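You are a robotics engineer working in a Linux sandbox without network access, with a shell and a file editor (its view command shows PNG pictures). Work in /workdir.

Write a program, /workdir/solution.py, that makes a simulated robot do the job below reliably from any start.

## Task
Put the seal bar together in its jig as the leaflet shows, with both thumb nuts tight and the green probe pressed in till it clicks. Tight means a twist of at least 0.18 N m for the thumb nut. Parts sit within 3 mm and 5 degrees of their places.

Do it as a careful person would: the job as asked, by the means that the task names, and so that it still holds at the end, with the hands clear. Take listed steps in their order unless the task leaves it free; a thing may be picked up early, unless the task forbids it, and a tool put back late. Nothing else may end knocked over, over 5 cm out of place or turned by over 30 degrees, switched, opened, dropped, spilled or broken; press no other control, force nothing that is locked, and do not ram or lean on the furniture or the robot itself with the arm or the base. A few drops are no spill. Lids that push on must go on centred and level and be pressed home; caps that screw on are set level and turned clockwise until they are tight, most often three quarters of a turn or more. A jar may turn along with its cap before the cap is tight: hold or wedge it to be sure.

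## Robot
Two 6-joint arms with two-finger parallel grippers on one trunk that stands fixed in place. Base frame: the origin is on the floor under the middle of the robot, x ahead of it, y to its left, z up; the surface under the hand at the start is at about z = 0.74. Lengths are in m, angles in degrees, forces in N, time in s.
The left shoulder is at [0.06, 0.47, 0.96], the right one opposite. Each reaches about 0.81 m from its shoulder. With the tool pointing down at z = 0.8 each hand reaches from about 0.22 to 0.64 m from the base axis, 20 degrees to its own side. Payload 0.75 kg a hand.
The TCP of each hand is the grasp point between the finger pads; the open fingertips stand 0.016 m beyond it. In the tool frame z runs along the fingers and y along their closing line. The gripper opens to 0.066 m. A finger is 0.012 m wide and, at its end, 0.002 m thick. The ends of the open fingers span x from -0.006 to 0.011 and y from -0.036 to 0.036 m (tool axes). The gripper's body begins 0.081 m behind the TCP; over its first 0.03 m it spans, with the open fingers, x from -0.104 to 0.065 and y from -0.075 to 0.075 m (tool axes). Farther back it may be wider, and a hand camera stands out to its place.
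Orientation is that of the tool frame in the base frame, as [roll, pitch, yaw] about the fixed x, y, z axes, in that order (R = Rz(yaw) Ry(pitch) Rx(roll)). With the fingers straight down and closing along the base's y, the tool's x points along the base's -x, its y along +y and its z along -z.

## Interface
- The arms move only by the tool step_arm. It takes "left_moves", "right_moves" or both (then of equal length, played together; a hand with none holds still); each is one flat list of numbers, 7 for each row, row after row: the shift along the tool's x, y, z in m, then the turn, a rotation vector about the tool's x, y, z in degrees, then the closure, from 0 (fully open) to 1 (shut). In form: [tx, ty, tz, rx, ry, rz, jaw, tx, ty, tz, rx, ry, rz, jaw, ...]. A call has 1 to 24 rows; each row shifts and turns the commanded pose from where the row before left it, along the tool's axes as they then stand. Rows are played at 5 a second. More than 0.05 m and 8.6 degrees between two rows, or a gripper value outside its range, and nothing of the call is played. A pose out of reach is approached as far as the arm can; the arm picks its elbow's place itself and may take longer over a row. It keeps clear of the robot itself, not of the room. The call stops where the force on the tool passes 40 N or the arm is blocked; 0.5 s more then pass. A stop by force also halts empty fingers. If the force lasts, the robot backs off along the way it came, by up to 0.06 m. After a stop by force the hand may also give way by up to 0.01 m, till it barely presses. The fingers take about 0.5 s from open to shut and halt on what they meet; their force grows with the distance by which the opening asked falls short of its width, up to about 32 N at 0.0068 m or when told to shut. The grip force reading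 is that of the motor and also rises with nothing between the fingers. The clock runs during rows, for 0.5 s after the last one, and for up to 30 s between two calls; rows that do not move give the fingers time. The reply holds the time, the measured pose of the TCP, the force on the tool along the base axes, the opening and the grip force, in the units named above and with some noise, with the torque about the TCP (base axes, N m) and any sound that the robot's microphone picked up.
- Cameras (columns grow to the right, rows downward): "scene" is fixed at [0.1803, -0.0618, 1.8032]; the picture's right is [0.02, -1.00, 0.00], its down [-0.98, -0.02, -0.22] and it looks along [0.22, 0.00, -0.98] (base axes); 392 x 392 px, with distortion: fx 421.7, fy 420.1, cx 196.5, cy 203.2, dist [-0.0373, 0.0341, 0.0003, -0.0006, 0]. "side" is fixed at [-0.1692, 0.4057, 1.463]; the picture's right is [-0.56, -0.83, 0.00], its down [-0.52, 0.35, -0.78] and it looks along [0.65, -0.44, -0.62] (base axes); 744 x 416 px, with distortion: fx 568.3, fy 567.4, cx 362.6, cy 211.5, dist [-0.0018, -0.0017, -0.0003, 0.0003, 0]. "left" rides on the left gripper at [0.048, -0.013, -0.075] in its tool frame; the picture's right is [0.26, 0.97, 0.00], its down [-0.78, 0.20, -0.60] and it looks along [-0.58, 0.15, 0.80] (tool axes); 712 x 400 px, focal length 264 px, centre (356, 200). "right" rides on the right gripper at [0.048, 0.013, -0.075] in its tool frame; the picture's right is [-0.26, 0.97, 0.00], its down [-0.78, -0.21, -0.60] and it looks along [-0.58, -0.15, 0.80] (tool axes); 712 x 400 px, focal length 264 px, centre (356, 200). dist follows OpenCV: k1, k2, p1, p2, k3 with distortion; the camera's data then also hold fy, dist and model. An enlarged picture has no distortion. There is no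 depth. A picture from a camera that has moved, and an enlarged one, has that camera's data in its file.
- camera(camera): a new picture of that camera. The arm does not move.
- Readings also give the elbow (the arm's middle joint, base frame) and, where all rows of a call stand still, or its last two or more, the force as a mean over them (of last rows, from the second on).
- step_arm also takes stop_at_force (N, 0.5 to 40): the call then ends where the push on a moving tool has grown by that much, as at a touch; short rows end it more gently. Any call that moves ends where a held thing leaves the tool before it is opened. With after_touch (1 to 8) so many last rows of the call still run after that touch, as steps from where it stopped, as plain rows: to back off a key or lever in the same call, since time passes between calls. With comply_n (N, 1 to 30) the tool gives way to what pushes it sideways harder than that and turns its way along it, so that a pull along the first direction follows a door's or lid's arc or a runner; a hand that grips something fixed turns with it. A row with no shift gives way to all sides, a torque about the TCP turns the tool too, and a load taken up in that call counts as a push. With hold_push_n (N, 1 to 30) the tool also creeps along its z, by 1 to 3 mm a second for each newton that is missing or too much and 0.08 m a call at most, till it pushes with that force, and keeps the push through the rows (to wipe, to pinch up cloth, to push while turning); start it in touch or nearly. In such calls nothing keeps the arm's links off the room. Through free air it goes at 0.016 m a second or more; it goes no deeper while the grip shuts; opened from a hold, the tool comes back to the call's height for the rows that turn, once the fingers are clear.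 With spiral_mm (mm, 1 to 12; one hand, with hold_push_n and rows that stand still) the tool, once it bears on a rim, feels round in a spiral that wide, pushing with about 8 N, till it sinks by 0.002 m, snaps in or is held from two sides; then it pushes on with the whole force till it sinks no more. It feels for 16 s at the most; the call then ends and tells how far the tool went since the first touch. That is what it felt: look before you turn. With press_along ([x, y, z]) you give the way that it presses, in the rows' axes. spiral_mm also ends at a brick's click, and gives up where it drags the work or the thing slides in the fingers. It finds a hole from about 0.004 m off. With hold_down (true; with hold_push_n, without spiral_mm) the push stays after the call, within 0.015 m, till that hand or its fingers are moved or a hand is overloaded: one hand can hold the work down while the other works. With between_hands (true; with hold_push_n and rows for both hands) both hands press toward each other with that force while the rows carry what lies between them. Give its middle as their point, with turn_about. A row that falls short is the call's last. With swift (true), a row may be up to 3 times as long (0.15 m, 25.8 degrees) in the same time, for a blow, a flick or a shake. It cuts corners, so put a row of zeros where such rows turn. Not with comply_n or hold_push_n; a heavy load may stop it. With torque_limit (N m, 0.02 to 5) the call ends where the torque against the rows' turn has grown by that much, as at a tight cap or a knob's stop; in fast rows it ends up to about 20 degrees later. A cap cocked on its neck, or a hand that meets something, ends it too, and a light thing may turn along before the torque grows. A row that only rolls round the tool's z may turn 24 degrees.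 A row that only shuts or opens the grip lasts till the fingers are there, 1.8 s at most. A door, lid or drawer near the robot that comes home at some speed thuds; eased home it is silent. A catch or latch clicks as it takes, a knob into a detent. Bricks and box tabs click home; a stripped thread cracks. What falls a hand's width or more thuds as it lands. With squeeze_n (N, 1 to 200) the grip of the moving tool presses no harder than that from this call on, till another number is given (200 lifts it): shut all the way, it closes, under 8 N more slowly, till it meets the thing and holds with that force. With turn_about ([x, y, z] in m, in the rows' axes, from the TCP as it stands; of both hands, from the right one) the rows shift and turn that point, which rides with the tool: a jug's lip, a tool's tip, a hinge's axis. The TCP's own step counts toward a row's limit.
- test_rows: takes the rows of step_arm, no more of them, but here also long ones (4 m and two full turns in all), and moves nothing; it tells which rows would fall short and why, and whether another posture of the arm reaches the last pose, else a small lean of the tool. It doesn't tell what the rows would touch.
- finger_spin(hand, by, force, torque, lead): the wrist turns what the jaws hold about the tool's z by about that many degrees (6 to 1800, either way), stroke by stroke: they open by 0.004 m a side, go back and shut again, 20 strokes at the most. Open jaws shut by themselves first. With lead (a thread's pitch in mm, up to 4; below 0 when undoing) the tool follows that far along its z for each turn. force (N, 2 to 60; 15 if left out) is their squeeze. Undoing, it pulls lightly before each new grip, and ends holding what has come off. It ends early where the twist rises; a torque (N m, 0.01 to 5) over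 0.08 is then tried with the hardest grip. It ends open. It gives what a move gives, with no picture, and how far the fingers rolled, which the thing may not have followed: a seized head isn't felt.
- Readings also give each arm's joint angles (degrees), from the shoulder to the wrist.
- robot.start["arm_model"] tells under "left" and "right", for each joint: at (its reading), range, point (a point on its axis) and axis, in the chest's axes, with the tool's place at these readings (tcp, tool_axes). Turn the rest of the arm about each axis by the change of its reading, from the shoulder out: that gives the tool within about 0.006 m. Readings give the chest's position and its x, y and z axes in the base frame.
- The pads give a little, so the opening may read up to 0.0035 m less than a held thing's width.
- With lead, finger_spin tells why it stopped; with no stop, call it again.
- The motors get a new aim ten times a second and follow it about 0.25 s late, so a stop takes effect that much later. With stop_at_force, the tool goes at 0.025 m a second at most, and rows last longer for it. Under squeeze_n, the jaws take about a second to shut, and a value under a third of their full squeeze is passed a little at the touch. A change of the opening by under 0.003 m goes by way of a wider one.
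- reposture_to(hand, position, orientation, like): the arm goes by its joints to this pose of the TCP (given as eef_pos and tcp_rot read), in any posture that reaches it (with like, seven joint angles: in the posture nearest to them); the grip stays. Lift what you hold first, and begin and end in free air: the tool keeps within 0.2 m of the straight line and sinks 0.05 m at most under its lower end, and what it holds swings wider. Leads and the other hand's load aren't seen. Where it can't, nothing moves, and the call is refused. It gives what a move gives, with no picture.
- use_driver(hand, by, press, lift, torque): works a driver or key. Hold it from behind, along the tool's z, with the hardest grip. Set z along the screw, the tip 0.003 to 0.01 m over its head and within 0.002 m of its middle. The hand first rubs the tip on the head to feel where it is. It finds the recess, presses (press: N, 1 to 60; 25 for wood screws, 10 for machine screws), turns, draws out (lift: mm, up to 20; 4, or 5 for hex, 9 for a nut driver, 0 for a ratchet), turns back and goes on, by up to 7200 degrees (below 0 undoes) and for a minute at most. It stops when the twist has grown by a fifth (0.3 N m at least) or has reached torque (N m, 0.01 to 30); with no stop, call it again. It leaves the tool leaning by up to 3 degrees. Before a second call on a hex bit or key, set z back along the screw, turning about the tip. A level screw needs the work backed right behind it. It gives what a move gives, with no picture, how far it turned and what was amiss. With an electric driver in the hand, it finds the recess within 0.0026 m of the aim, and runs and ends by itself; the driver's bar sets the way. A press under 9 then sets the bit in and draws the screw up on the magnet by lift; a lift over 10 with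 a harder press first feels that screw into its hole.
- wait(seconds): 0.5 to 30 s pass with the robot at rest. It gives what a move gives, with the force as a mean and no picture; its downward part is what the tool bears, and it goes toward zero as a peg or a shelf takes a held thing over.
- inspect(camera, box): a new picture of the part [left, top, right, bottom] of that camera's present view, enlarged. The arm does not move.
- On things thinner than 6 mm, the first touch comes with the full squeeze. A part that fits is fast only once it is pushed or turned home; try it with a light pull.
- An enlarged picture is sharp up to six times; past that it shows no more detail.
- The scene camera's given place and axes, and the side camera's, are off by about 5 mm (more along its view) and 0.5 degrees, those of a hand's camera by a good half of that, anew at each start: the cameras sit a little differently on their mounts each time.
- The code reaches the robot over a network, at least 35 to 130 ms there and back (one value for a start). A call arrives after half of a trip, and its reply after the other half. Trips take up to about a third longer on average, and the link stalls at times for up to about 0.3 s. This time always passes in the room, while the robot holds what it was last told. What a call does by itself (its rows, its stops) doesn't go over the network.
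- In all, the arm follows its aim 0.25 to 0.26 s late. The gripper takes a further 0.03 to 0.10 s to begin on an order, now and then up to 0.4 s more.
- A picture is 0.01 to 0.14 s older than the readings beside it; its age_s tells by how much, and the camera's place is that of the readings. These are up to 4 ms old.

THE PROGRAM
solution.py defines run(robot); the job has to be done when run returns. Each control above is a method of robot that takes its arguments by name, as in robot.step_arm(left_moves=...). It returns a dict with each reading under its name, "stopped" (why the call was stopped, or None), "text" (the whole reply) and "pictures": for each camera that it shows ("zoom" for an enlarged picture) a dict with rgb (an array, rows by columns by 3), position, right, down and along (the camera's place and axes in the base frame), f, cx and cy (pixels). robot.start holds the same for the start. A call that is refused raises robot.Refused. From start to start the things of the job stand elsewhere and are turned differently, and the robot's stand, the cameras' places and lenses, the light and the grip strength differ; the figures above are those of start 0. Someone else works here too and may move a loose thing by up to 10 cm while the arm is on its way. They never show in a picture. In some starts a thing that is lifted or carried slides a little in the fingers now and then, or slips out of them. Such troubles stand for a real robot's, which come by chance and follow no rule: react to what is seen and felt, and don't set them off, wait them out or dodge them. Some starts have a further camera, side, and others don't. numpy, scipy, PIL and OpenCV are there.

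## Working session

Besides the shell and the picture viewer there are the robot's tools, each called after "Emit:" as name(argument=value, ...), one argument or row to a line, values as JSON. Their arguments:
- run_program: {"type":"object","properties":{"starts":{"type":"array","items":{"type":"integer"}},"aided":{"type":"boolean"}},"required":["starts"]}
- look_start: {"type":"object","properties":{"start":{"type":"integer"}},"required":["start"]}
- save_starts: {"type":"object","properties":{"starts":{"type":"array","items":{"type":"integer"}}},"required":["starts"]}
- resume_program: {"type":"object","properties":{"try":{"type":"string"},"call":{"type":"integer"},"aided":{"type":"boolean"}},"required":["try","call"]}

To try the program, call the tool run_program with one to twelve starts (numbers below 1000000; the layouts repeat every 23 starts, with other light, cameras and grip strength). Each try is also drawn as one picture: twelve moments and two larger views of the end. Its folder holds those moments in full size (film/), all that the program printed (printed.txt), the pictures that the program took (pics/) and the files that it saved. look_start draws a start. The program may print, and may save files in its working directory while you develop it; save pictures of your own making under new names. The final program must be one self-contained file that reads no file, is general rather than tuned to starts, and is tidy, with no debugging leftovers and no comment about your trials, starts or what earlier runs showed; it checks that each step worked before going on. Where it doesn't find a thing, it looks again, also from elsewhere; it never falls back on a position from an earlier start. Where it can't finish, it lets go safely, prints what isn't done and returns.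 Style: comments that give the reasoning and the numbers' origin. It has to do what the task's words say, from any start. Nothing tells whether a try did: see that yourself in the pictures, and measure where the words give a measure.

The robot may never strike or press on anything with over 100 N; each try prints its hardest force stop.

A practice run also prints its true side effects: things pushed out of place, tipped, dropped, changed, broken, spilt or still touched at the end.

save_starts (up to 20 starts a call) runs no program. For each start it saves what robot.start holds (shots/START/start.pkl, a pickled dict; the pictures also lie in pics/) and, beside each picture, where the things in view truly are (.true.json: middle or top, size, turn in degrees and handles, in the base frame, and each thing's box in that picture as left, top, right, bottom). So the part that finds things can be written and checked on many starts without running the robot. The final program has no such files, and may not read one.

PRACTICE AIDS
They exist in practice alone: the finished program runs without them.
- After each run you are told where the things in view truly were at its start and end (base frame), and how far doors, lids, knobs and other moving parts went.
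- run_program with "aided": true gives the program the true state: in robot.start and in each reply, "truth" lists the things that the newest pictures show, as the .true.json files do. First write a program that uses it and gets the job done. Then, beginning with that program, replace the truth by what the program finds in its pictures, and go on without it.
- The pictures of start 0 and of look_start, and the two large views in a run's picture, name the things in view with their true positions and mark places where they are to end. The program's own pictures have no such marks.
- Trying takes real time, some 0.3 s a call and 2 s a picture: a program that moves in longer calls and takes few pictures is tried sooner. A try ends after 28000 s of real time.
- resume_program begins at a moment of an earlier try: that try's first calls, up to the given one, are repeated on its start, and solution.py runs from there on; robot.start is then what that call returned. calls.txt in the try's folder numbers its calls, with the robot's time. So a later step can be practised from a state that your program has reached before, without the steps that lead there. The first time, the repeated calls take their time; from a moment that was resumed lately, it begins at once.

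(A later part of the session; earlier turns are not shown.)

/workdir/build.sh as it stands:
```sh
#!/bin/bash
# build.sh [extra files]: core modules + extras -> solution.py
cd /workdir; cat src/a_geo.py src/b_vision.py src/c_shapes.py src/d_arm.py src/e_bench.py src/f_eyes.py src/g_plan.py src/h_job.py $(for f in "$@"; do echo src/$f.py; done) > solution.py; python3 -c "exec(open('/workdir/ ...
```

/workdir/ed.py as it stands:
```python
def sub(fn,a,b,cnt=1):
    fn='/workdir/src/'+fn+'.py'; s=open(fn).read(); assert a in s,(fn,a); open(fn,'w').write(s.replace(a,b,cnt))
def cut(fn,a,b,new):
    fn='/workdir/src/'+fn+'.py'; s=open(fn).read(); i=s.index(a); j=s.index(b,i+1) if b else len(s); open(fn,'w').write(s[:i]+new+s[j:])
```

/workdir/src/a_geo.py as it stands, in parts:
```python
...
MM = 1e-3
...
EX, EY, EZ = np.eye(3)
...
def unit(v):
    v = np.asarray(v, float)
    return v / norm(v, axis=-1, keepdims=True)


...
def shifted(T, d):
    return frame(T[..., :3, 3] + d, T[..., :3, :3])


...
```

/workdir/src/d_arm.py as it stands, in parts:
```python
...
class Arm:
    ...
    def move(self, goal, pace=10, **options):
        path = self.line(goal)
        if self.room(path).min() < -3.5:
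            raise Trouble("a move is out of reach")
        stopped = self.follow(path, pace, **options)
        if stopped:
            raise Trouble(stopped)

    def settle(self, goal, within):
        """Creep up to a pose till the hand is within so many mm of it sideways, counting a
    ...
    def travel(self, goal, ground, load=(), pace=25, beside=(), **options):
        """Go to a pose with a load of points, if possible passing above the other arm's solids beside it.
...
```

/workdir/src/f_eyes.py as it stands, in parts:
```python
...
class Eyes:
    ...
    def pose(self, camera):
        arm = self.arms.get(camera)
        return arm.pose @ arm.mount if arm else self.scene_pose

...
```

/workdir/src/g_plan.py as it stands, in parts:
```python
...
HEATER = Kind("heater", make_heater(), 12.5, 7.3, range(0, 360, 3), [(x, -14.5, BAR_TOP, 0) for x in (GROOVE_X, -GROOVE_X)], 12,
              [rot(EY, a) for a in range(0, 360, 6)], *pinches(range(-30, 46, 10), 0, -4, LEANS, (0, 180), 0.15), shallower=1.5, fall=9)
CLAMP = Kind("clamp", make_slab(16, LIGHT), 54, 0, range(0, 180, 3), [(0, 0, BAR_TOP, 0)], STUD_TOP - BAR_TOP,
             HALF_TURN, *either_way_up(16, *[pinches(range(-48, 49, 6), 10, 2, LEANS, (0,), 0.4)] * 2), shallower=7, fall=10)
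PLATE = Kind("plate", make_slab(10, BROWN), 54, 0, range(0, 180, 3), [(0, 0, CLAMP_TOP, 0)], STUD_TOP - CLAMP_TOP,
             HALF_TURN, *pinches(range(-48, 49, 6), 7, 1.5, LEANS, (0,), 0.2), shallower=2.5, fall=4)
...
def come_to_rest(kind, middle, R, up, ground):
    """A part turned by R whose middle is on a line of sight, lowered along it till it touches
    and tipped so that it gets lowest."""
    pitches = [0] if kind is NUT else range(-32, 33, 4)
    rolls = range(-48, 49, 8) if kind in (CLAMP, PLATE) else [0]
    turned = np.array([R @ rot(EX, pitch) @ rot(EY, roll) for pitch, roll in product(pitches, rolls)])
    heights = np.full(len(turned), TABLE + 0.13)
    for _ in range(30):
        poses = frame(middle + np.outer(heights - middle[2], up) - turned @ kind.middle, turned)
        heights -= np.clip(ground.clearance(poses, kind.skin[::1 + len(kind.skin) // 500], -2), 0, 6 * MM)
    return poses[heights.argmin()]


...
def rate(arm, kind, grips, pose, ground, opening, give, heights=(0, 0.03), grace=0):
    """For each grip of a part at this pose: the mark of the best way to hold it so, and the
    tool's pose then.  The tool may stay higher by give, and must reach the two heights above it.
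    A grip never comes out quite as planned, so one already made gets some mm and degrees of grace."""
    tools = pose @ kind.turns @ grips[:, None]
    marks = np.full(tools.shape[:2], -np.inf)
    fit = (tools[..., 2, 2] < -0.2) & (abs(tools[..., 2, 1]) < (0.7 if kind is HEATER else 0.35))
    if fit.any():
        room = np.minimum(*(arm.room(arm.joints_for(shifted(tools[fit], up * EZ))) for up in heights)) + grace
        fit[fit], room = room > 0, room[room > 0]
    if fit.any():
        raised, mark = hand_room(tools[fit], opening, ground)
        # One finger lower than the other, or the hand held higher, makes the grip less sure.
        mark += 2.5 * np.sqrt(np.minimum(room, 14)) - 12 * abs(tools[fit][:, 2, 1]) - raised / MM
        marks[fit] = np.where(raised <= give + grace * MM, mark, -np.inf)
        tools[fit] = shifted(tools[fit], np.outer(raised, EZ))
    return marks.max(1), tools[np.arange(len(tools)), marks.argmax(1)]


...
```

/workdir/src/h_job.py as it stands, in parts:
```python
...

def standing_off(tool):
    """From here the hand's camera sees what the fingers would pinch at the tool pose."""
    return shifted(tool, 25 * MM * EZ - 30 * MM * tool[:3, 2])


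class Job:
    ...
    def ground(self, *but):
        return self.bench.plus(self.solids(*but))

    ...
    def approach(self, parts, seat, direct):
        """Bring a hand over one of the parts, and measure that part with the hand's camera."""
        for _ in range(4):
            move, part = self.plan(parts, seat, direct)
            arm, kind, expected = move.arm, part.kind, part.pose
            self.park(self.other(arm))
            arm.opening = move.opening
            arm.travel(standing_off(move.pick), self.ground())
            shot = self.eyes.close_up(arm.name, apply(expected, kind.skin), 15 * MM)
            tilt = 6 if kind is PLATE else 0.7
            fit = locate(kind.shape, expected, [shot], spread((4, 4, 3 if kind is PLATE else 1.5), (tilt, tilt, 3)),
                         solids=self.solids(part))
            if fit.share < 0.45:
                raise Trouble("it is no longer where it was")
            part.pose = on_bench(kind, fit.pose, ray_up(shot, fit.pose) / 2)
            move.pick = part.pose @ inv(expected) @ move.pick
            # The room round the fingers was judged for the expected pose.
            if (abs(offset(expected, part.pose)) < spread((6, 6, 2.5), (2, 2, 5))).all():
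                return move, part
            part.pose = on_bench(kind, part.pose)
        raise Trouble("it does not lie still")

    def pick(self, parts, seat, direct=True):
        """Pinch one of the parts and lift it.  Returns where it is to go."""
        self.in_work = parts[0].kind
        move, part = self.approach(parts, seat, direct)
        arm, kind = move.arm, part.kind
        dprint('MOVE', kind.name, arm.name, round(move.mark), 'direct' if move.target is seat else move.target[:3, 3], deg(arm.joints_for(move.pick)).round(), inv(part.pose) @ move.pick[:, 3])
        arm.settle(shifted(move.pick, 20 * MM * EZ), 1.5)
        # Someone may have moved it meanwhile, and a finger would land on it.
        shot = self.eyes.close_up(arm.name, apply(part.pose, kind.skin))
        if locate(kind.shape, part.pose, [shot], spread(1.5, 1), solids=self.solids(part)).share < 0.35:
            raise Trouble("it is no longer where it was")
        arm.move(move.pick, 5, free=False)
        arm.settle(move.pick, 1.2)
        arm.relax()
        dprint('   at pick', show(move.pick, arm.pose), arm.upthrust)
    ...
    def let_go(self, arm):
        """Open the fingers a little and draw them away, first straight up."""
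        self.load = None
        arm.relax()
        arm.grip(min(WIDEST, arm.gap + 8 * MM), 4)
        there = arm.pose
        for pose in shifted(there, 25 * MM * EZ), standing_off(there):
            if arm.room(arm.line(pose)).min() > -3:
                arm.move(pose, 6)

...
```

```bash
cd /workdir && cat > e1.py <<'EOF'
from ed import *
sub('g_plan','(abs(tools[..., 2, 1]) < (0.7 if kind is HEATER else 0.35))','(abs(tools[..., 2, 1]) < 0.72)')
sub('h_job','''def standing_off(tool):
    """From here the hand's camera sees what the fingers would pinch at the tool pose."""
    return shifted(tool, 25 * MM * EZ - 30 * MM * tool[:3, 2])
''','''def above(tool, up, back=0):
    """So many mm up from a pose of the tool and back along it.  The way is square to the
    closing line, so the open fingers slide past what is between them."""
    return shifted(tool, (up * unit(EZ - tool[2, 1] * tool[:3, 1]) - back * tool[:3, 2]) * MM)
''')
sub('h_job','arm.travel(standing_off(move.pick), self.ground())','''# From here the camera sees what the fingers are to pinch.
            arm.travel(above(move.pick, 25, 30), self.ground())''')
sub('h_job','arm.settle(shifted(move.pick, 20 * MM * EZ), 1.5)','arm.settle(above(move.pick, 20), 1.5)')
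sub('h_job','for pose in shifted(there, 25 * MM * EZ), standing_off(there):','for pose in shifted(there, 25 * MM * EZ), shifted(there, 25 * MM * EZ - 30 * MM * there[:3, 2]):')
sub('g_plan','''    rolls = range(-48, 49, 8) if kind in (CLAMP, PLATE) else [0]''','''    rolls = range(-56, 57, 8) if kind in (CLAMP, PLATE) else [0]''')
EOF
python3 e1.py && grep -n "standing_off" src/*.py; ./build.sh dbg; mkdir -p bak/src_029 && cp src/*.py bak/src_029/; df -h /workdir | tail -1
```

```text
/dev/vda        252G  4.7G   77G   6% /
```

Emit:
run_program(
  starts=[20,21,22,48,49,50,52,55,58,61],
)

```text
start 20: the program ran to its end; ended at 2179 s after 1332 calls; force stops 0; side effects: none; picture: runs/029_start20/film.png
truly, at the start (base frame, m): cartridge heater middle [0.469, 0.24, 0.76], turned -90.0 degrees; cartridge heater middle [0.523, 0.24, 0.76], turned -90.0 degrees; heater clamp middle [0.311, 0.026, 0.748], turned 81.0 degrees; insulating plate middle [0.567, -0.199, 0.745], turned -93.0 degrees; thumb nut middle [0.419, -0.351, 0.749], turned -104.0 degrees; thumb nut middle [0.56, -0.014, 0.749], turned -1.0 degrees; temperature probe middle [0.315, -0.187, 0.749], turned 151.0 degrees; seal bar middle [0.475, -0.05, 0.778], turned -90.0 degrees
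truly, at the end (base frame, m): cartridge heater middle [0.491, -0.051, 0.768], turned -90.0 degrees; cartridge heater middle [0.459, -0.052, 0.768], turned -90.0 degrees; heater clamp middle [0.475, -0.037, 0.776], turned 90.0 degrees; insulating plate middle [0.475, -0.036, 0.789], turned -90.0 degrees; thumb nut middle [0.475, -0.089, 0.803], turned 167.0 degrees; thumb nut middle [0.475, 0.015, 0.803], turned -100.0 degrees; temperature probe middle [0.475, -0.037, 0.794], turned 78.0 degrees
The seal bar is put together.

start 21: the program ran to its end; ended at 2256 s after 1261 calls; force stops 0; side effects: none; picture: runs/029_start21/film.png
truly, at the start (base frame, m): cartridge heater middle [0.519, 0.24, 0.76], turned -90.0 degrees; cartridge heater middle [0.573, 0.24, 0.76], turned -90.0 degrees; heater clamp middle [0.385, 0.271, 0.748], turned 136.0 degrees; insulating plate middle [0.392, -0.257, 0.755], turned -167.0 degrees; thumb nut middle [0.6, -0.15, 0.749], turned -136.0 degrees; thumb nut middle [0.543, -0.269, 0.749], turned 178.0 degrees; temperature probe middle [0.554, -0.429, 0.749], turned 12.0 degrees; seal bar middle [0.525, -0.05, 0.778], turned -90.0 degrees
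truly, at the end (base frame, m): cartridge heater middle [0.541, -0.051, 0.768], turned -90.0 degrees; cartridge heater middle [0.509, -0.051, 0.768], turned -90.0 degrees; heater clamp middle [0.525, -0.036, 0.776], turned -90.0 degrees; insulating plate middle [0.525, -0.036, 0.789], turned -90.0 degrees; thumb nut middle [0.525, -0.088, 0.803], turned 117.0 degrees; thumb nut middle [0.526, 0.016, 0.803], turned -108.0 degrees; temperature probe middle [0.525, -0.036, 0.794], turned 83.0 degrees
While fitting the plate: stopped in row 7 (right hand): the held thing left the tool; the commanded pose is now the measured one
While fitting the plate: stopped in row 17 (right hand): the held thing left the tool; the commanded pose is now the measured one
While fitting the plate: it is not on its seat
The seal bar is put together.

start 22: the program ran to its end; ended at 827 s after 608 calls; force stops 12, the hardest at 40 N; side effects: none; picture: runs/029_start22/film.png
truly, at the start (base frame, m): cartridge heater middle [0.569, 0.24, 0.76], turned -90.0 degrees; cartridge heater middle [0.623, 0.24, 0.76], turned -90.0 degrees; heater clamp middle [0.423, 0.204, 0.748], turned -106.0 degrees; insulating plate middle [0.446, -0.103, 0.745], turned -91.0 degrees; thumb nut middle [0.369, -0.262, 0.749], turned -27.0 degrees; thumb nut middle [0.583, -0.252, 0.749], turned -42.0 degrees; temperature probe middle [0.584, -0.359, 0.749], turned -177.0 degrees; seal bar middle [0.575, -0.05, 0.778], turned -90.0 degrees
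truly, at the end (base frame, m): cartridge heater middle [0.59, -0.052, 0.768], turned -90.0 degrees; cartridge heater middle [0.558, -0.051, 0.768], turned -90.0 degrees; heater clamp middle [0.574, -0.036, 0.776], turned -90.0 degrees; insulating plate middle [0.446, -0.103, 0.745], turned -91.0 degrees; thumb nut middle [0.369, -0.262, 0.749], turned -27.0 degrees; thumb nut middle [0.583, -0.252, 0.749], turned -42.0 degrees; temperature probe middle [0.584, -0.359, 0.749], turned -177.0 degrees
While fitting the clamp: stopped in row 2 (right hand): the force on the tool passed its limit at 40 N (the readings are from after the stop); the commanded pose is now the measured one
While fitting the clamp: stopped in row 4 (right hand): the force on the tool passed its limit at 40 N (the readings are from after the stop); the commanded pose is now the measured one
While fitting the clamp: stopped in row 4 (right hand): the force on the tool passed its limit at 40 N (the readings are from after the stop); the commanded pose is now the measured one
While fitting the clamp: stopped in row 4 (right hand): the force on the tool passed its limit at 40 N (the readings are from after the stop); the commanded pose is now the measured one
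While fitting the clamp: stopped in row 4 (right hand): the force on the tool passed its limit at 40 N (the readings are from after the stop); the commanded pose is now the measured one
While fitting the clamp: stopped in row 4 (right hand): the force on the tool passed its limit at 40 N (the readings are from after the stop); the commanded pose is now the measured one
While fitting the clamp: stopped in row 4 (right hand): the force on the tool passed its limit at 40 N (the readings are from after the stop); the commanded pose is now the measured one
While fitting the clamp: stopped in row 4 (right hand): the force on the tool passed its limit at 40 N (the readings are from after the stop); the commanded pose is now the measured one
While taking the hands away: stopped in row 4 (right hand): the force on the tool passed its limit at 40 N (the readings are from after the stop); the commanded pose is now the measured one
While taking the hands away: stopped in row 4 (right hand): the force on the tool passed its limit at 40 N (the readings are from after the stop); the commanded pose is now the measured one
While taking the hands away: stopped in row 4 (right hand): the force on the tool passed its limit at 40 N (the readings are from after the stop); the commanded pose is now the measured one
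While taking the hands away: stopped in row 4 (right hand): the force on the tool passed its limit at 40 N (the readings are from after the stop); the commanded pose is now the measured one
While taking the hands away: stopped in row 5 (right hand): the held thing left the tool; the commanded pose is now the measured one
Not fitted: clamp, plate, nut, nut, probe

start 48: the program ran to its end; ended at 1695 s after 903 calls; force stops 0; side effects: none; picture: runs/029_start48/film.png
truly, at the start (base frame, m): cartridge heater middle [0.469, 0.39, 0.76], turned -90.0 degrees; cartridge heater middle [0.523, 0.39, 0.76], turned -90.0 degrees; heater clamp middle [0.319, 0.432, 0.748], turned 112.0 degrees; insulating plate middle [0.33, -0.113, 0.755], turned -112.0 degrees; thumb nut middle [0.457, -0.272, 0.749], turned -155.0 degrees; thumb nut middle [0.352, 0.172, 0.749], turned -125.0 degrees; temperature probe middle [0.343, 0.01, 0.749], turned 105.0 degrees; seal bar middle [0.475, 0.1, 0.778], turned -90.0 degrees; leaflet middle [0.707, 0.022, 0.873], turned -83.0 degrees
truly, at the end (base frame, m): cartridge heater middle [0.459, 0.1, 0.768], turned -90.0 degrees; cartridge heater middle [0.491, 0.099, 0.768], turned -90.0 degrees; heater clamp middle [0.475, 0.115, 0.776], turned -90.0 degrees; insulating plate middle [0.475, 0.114, 0.789], turned -90.0 degrees; thumb nut middle [0.475, 0.062, 0.803], turned -133.0 degrees; thumb nut middle [0.475, 0.166, 0.803], turned 157.0 degrees; temperature probe middle [0.475, 0.114, 0.794], turned 109.0 degrees
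While fitting the nut: it is no longer where it was
The seal bar is put together.

start 49: the program ran to its end; ended at 1875 s after 1024 calls; force stops 0; side effects: none; picture: runs/029_start49/film.png
truly, at the start (base frame, m): cartridge heater middle [0.469, 0.24, 0.76], turned -90.0 degrees; cartridge heater middle [0.523, 0.24, 0.76], turned -90.0 degrees; heater clamp middle [0.296, 0.067, 0.748], turned -101.0 degrees; insulating plate middle [0.356, -0.208, 0.745], turned 172.0 degrees; thumb nut middle [0.571, -0.135, 0.749], turned 71.0 degrees; thumb nut middle [0.436, -0.355, 0.749], turned -40.0 degrees; temperature probe middle [0.528, -0.074, 0.749], turned 180.0 degrees; seal bar middle [0.475, -0.05, 0.778], turned -90.0 degrees; leaflet middle [0.739, -0.058, 0.873], turned -80.0 degrees
truly, at the end (base frame, m): cartridge heater middle [0.46, -0.05, 0.768], turned -90.0 degrees; cartridge heater middle [0.492, -0.051, 0.768], turned -90.0 degrees; heater clamp middle [0.476, -0.035, 0.776], turned -90.0 degrees; insulating plate middle [0.476, -0.035, 0.789], turned 90.0 degrees; thumb nut middle [0.476, -0.087, 0.803], turned -44.0 degrees; thumb nut middle [0.476, 0.017, 0.803], turned 64.0 degrees; temperature probe middle [0.475, -0.036, 0.794], turned 89.0 degrees
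While fitting the clamp: it is no longer where it was
While fitting the clamp: stopped in row 11 (left hand): the held thing left the tool; the commanded pose is now the measured one
The seal bar is put together.

start 50: the program ran to its end; ended at 1849 s after 952 calls; force stops 0; side effects: none; picture: runs/029_start50/film.png
truly, at the start (base frame, m): cartridge heater middle [0.519, 0.24, 0.76], turned -90.0 degrees; cartridge heater middle [0.573, 0.24, 0.76], turned -90.0 degrees; heater clamp middle [0.35, 0.163, 0.748], turned -80.0 degrees; insulating plate middle [0.48, -0.418, 0.751], turned -176.0 degrees; thumb nut middle [0.722, -0.304, 0.749], turned -131.0 degrees; thumb nut middle [0.421, -0.086, 0.749], turned 31.0 degrees; temperature probe middle [0.379, -0.191, 0.749], turned 56.0 degrees; seal bar middle [0.525, -0.05, 0.778], turned -90.0 degrees
truly, at the end (base frame, m): cartridge heater middle [0.542, -0.05, 0.768], turned -90.0 degrees; cartridge heater middle [0.51, -0.05, 0.768], turned -90.0 degrees; heater clamp middle [0.526, -0.035, 0.776], turned 90.0 degrees; insulating plate middle [0.526, -0.088, 0.789], turned 91.0 degrees; thumb nut middle [0.526, -0.087, 0.803], turned -57.0 degrees; thumb nut middle [0.525, 0.017, 0.803], turned 1.0 degrees; temperature probe middle [0.525, -0.036, 0.794], turned 171.0 degrees
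While fitting the nut: the hands' cameras do not make out the bar
While fitting the nut: the hands' cameras do not make out the bar
While fitting the nut: the hands' cameras do not make out the bar
The seal bar is put together.

start 52: the program ran to its end; ended at 534 s after 362 calls; force stops 0; side effects: none; picture: runs/029_start52/film.png
truly, at the start (base frame, m): cartridge heater middle [0.419, 0.34, 0.76], turned -90.0 degrees; cartridge heater middle [0.473, 0.34, 0.76], turned -90.0 degrees; heater clamp middle [0.26, 0.112, 0.748], turned 94.0 degrees; insulating plate middle [0.315, -0.107, 0.751], turned 74.0 degrees; thumb nut middle [0.53, 0.119, 0.749], turned 64.0 degrees; thumb nut middle [0.443, -0.162, 0.749], turned -35.0 degrees; temperature probe middle [0.395, -0.261, 0.749], turned 117.0 degrees; seal bar middle [0.425, 0.05, 0.778], turned -90.0 degrees; leaflet middle [0.706, 0.107, 0.873], turned -83.0 degrees
truly, at the end (base frame, m): cartridge heater middle [0.409, 0.049, 0.768], turned -90.0 degrees; cartridge heater middle [0.441, 0.049, 0.768], turned -90.0 degrees; heater clamp middle [0.26, 0.112, 0.748], turned 94.0 degrees; insulating plate middle [0.315, -0.107, 0.751], turned 74.0 degrees; thumb nut middle [0.53, 0.119, 0.749], turned 64.0 degrees; thumb nut middle [0.443, -0.162, 0.749], turned -35.0 degrees; temperature probe middle [0.395, -0.261, 0.749], turned 117.0 degrees
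While fitting the clamp: no hand can take it
While fitting the clamp: no hand can take it
While fitting the clamp: no hand can take it
While fitting the clamp: no hand can take it
While fitting the clamp: no hand can take it
While fitting the clamp: no hand can take it
While fitting the clamp: no hand can take it
While fitting the clamp: no hand can take it
Not fitted: clamp, plate, nut, nut, probe

start 55: the program ran to its end; ended at 1916 s after 1067 calls; force stops 0; side effects: none; picture: runs/029_start55/film.png
truly, at the start (base frame, m): cartridge heater middle [0.519, 0.24, 0.76], turned -90.0 degrees; cartridge heater middle [0.573, 0.24, 0.76], turned -90.0 degrees; heater clamp middle [0.413, 0.249, 0.748], turned 74.0 degrees; insulating plate middle [0.386, -0.238, 0.751], turned -178.0 degrees; thumb nut middle [0.583, -0.185, 0.749], turned -84.0 degrees; thumb nut middle [0.586, -0.118, 0.749], turned 180.0 degrees; temperature probe middle [0.528, -0.287, 0.749], turned -113.0 degrees; seal bar middle [0.525, -0.05, 0.778], turned -90.0 degrees; leaflet middle [0.753, -0.102, 0.873], turned -80.0 degrees
truly, at the end (base frame, m): cartridge heater middle [0.542, -0.05, 0.768], turned -90.0 degrees; cartridge heater middle [0.51, -0.05, 0.768], turned -90.0 degrees; heater clamp middle [0.526, -0.035, 0.776], turned -90.0 degrees; insulating plate middle [0.526, -0.035, 0.789], turned 90.0 degrees; thumb nut middle [0.526, 0.017, 0.803], turned -82.0 degrees; thumb nut middle [0.526, -0.087, 0.803], turned -161.0 degrees; temperature probe middle [0.525, -0.035, 0.794], turned 99.0 degrees
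While fitting the nut: it is no longer where it was
The seal bar is put together.

start 58: the program ran to its end; ended at 1960 s after 1096 calls; force stops 0; side effects: none; picture: runs/029_start58/film.png
truly, at the start (base frame, m): cartridge heater middle [0.519, 0.34, 0.76], turned -90.0 degrees; cartridge heater middle [0.573, 0.34, 0.76], turned -90.0 degrees; heater clamp middle [0.397, 0.296, 0.748], turned 69.0 degrees; insulating plate middle [0.372, -0.229, 0.755], turned -114.0 degrees; thumb nut middle [0.472, -0.298, 0.749], turned -128.0 degrees; thumb nut middle [0.407, -0.072, 0.749], turned -114.0 degrees; temperature probe middle [0.402, -0.017, 0.749], turned 75.0 degrees; seal bar middle [0.525, 0.05, 0.778], turned -90.0 degrees; leaflet middle [0.732, 0.074, 0.873], turned -87.0 degrees
truly, at the end (base frame, m): cartridge heater middle [0.509, 0.05, 0.768], turned -90.0 degrees; cartridge heater middle [0.541, 0.05, 0.768], turned -90.0 degrees; heater clamp middle [0.525, 0.065, 0.776], turned -90.0 degrees; insulating plate middle [0.525, 0.064, 0.789], turned 90.0 degrees; thumb nut middle [0.524, 0.013, 0.803], turned 143.0 degrees; thumb nut middle [0.524, 0.117, 0.803], turned -44.0 degrees; temperature probe middle [0.524, 0.065, 0.794], turned 98.0 degrees
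While fitting the plate: a pose is out of reach
While fitting the plate: a pose is out of reach
The seal bar is put together.

start 61: the program ran to its end; ended at 1886 s after 1018 calls; force stops 0; side effects: none; picture: runs/029_start61/film.png
truly, at the start (base frame, m): cartridge heater middle [0.569, 0.39, 0.76], turned -90.0 degrees; cartridge heater middle [0.623, 0.39, 0.76], turned -90.0 degrees; heater clamp middle [0.441, 0.336, 0.748], turned -19.0 degrees; insulating plate middle [0.433, 0.032, 0.745], turned -4.0 degrees; thumb nut middle [0.46, -0.056, 0.749], turned 87.0 degrees; thumb nut middle [0.664, -0.096, 0.749], turned 10.0 degrees; temperature probe middle [0.543, -0.151, 0.749], turned 171.0 degrees; seal bar middle [0.575, 0.1, 0.778], turned -90.0 degrees
truly, at the end (base frame, m): cartridge heater middle [0.59, 0.1, 0.768], turned -90.0 degrees; cartridge heater middle [0.558, 0.1, 0.768], turned -90.0 degrees; heater clamp middle [0.574, 0.115, 0.776], turned 90.0 degrees; insulating plate middle [0.574, 0.115, 0.789], turned -90.0 degrees; thumb nut middle [0.574, 0.167, 0.803], turned 142.0 degrees; thumb nut middle [0.574, 0.063, 0.803], turned -17.0 degrees; temperature probe middle [0.574, 0.115, 0.794], turned 11.0 degrees
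The seal bar is put together.
```

```bash
cd /workdir
sed -n '/left4/,/left3/p' runs/029_start50/dbg.txt | grep -v "sink\|REPLY" | cut -c1-170
```

```text
CHECKPOINT left4 290 clock 415.8
   fit RACK [('scene', 125), ('scene', 126), ('scene', 127), ('scene', 128)] 131 0.74 moved [-1.7  5.5 -0. ] [-0.   0.  -0.4] sd [0.1 0.1 0.1 0.1 0.1 0.1]
   fit RACK [('scene', 125), ('scene', 126), ('scene', 127), ('scene', 128)] 131 0.74 moved [-1.1  3.4 -0. ] [-0.   0.   3.6] sd [0.1 0.1 0.1 0.1 0.1 0.1]
   fit STAND [('scene', 125), ('scene', 126), ('scene', 127), ('scene', 128)] 178 0.91 moved [ 8.7 -7.   0. ] [-0.  -0.  -0.6] sd [0.1 0.1 0.1 0.1 0.1 0.3]
   fit STAND [('scene', 125), ('scene', 126), ('scene', 127), ('scene', 128)] 178 0.91 moved [ 0.9 -7.8  0. ] [-0.  -0.  11.3] sd [0.1 0.1 0.1 0.1 0.1 0.3]
   fit PLATE [('scene', 129)] 344 0.99 moved [1.8 0.1 0. ] [12.6  0.7  0.5] sd [0.2 0.2 0.5 0.1 0.1 0. ]
   fit NUT [('scene', 130)] 103 0.84 moved [ 2.7 -0.4 -0. ] [ 0. -0. -0.] sd [0.1 0.1 0.1 0.1 0.1 3. ]
   fit NUT [('scene', 131)] 106 0.82 moved [ 2.4 -2.3 -0. ] [0. 0. 0.] sd [0.1 0.1 0.1 0.1 0.1 3. ]
   fit PROBE [('scene', 132)] 162 0.57 moved [-0.5  1.1 -0. ] [-0.  -0.   1.5] sd [0.1 0.1 0.1 0.1 0.1 0.1]
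SURVEY [('plate', [-47.0, -381.0, 5.0]), ('nut', [-104.0, -49.0, 0.0]), ('nut', [196.0, -270.0, 0.0]), ('probe', [-131.0, -165.0, 9.0])]
   fit PLATE [('right', 133)] 95 0.55 moved [ 20.1 -21.8  -3.8] [-11.   -1.6   5.4] sd [0.1 0.1 0.3 1.1 0.5 0.1]
   fit PLATE [('right', 134)] 101 0.59 moved [27.8 -2.5 -0.1] [-0.7  0.  -0.3] sd [0.1 0.1 0.4 0.9 0.5 0.1]
   fit PLATE [('right', 135)] 106 0.65 moved [-0.3 -0.  -0.4] [-0.6 -0.2 -0. ] sd [0.1 0.1 0.3 1.  0.4 0.1]
MOVE plate right 32 direct [ 6. 59. 56. -5. 89. -4.] [ 0.     -0.005   0.0182  1.    ]
   fit PLATE [('right', 136)] 106 0.65 moved [0.1 0.  0.2] [ 0.2  0.1 -0. ] sd [0.1 0.1 0.2 0.6 0.3 0.1]
   at pick [-0.3  0.6  1.1  0.   0.2 -0.1] 1.1
   gap 0.0537 held [-3.5414 -0.6836 19.5176]
   fit PLATE [('right', 137)] 90 0.68 moved [-0.1 -0.1  0.1] [-0.6  0.3 -0.1] sd [0.2 0.1 0.2 0.6 0.2 0.3]
   place mark [16.3186] raised 0.0
   fit PLATE [('right', 138)] 87 0.65 moved [-0.1  0.  -0.2] [-0.4  0.1 -0.1] sd [0.2 0.1 0.2 0.6 0.2 0.3]
   fit BAR [('left', 139)] 414 0.57 moved [-0.7  0.   0. ] [0.3 0.9 0.3] sd [0.2 0.2 0.2 0.  0.1 0.1]
   fit BAR [('right', 140)] 46 1.0 moved [-0.5 -0.3  0.1] [-0.1  0.   0.1] sd [0.6 1.1 1.3 0.3 0.3 0.1]
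   fit PLATE [('left', 139), ('scene', 141)] 141 0.41 moved [0.7 0.5 0.7] [ 0.1  0.6 -0.3] sd [0.1 0.1 0.1 0.3 0.1 0.5]
   fit PLATE [('left', 139), ('scene', 141)] 142 0.42 moved [0.7 0.5 0.7] [ 0.1  0.6 -0.4] sd [0.1 0.1 0.1 0.3 0.1 0.5]
   over [ 1.9  0.3 29.7  0.   0.5 -0.7]
   fit BAR [('left', 142)] 409 0.58 moved [-0.9  0.1 -0.2] [0.2 0.8 0.3] sd [0.2 0.2 0.2 0.  0.1 0.1]
   fit BAR [('right', 143)] 49 1.0 moved [-0.7 -0.  -0.1] [-0.   0.   0.1] sd [0.6 1.5 1.5 0.3 0.3 0.1]
   fit PLATE [('left', 142), ('scene', 144)] 147 0.42 moved [ 0.3 -0.1 -0.4] [-0.1 -0.  -0.2] sd [0.1 0.1 0.1 0.2 0.1 0.4]
   fit PLATE [('left', 142), ('scene', 144)] 147 0.42 moved [ 0.3 -0.1 -0.4] [-0.1 -0.  -0.2] sd [0.1 0.1 0.1 0.3 0.1 0.4]
   over [ 2.5  1.3 26.8  0.2 -0.3 -0.3]
CHECKPOINT plate_over 336 clock 484.7
   fit BAR [('left', 145)] 354 0.61 moved [-1.   0.5  0. ] [0.1 0.6 0.2] sd [0.3 0.2 0.2 0.1 0.1 0.1]
   fit BAR [('right', 146)] 54 0.39 moved [-0.5 -0.1  0.4] [ 0.  -0.1  0.1] sd [0.1 0.3 1.  0.2 0.2 0.1]
   fit PLATE [('left', 145), ('scene', 147)] 147 0.46 moved [-0.3  0.2  0.1] [0.1 0.2 0.1] sd [0.1 0.1 0.1 0.3 0.1 0.4]
   fit PLATE [('left', 145), ('scene', 147)] 147 0.46 moved [-0.3  0.1  0. ] [0.1 0.2 0.1] sd [0.1 0.1 0.1 0.3 0.1 0.5]
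   before release [ 0.   1.   0.5  0.2  0.4 -0. ]
   fit BAR [('left', 148)] 372 0.61 moved [-0.8  0.4 -0.3] [0.  0.7 0.2] sd [0.2 0.2 0.2 0.1 0.1 0.1]
   fit BAR [('right', 149)] 152 0.47 moved [-0.6 -0.2 -0.1] [-0.2 -0.4  0.1] sd [0.1 0.3 0.2 0.1 0.1 0. ]
   fit PLATE [('left', 148), ('right', 149), ('scene', 150)] 329 0.55 moved [ 0.1  0.8 -0.4] [ 0.  -1.2  0.3] sd [0.  0.1 0.  0.1 0.1 0.1]
SEATED plate [ 0.1  0.8 -0.4  0.  -1.2  0.3] 0.55
CHECKPOINT left3 358 clock 508.7
```

```bash
cd /workdir; ls; wc -l src/*.py
```

```text
bak
build.sh
dbg.txt
dev.py
dims.py
e1.py
ed.py
f.sh
g1.py
g10.py
g2.py
g3.py
g4.py
g5.py
g6.py
g7.py
g8.py
g9.py
h1.py
h2.py
h3.py
h4.py
h5.py
h6.py
h7.py
h8.py
h9.py
k1.py
k10.py
k11.py
k2.py
k3.py
k4.py
k5.py
k6.py
k7.py
k8.py
k9.py
lib.py
m1.py
m2.py
m3.py
mont.py
n1.py
n2.py
n3.py
n4.py
n5.py
n6.py
n7.py
n8.py
p1.py
p2.py
p3.py
p4.py
p5.py
p6.py
p7.py
p8.py
pics
res.sh
runs
shots
show.py
solution.py
src
start0
t1.py
t2.py
t3.py
t4.py
v
   122 src/a_geo.py
   332 src/b_vision.py
   148 src/c_shapes.py
   316 src/d_arm.py
    76 src/dbg.py
   106 src/e_bench.py
   126 src/f_eyes.py
   202 src/g_plan.py
   663 src/h_job.py
    66 src/k0.py
     5 src/r0.py
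    12 src/r1.py
     1 src/state.py
    38 src/x0.py
    18 src/x1.py
    15 src/x2.py
    28 src/x3.py
    35 src/x4.py
    12 src/x5.py
    12 src/x6.py
    46 src/x7.py
    38 src/x8.py
  2417 total
```

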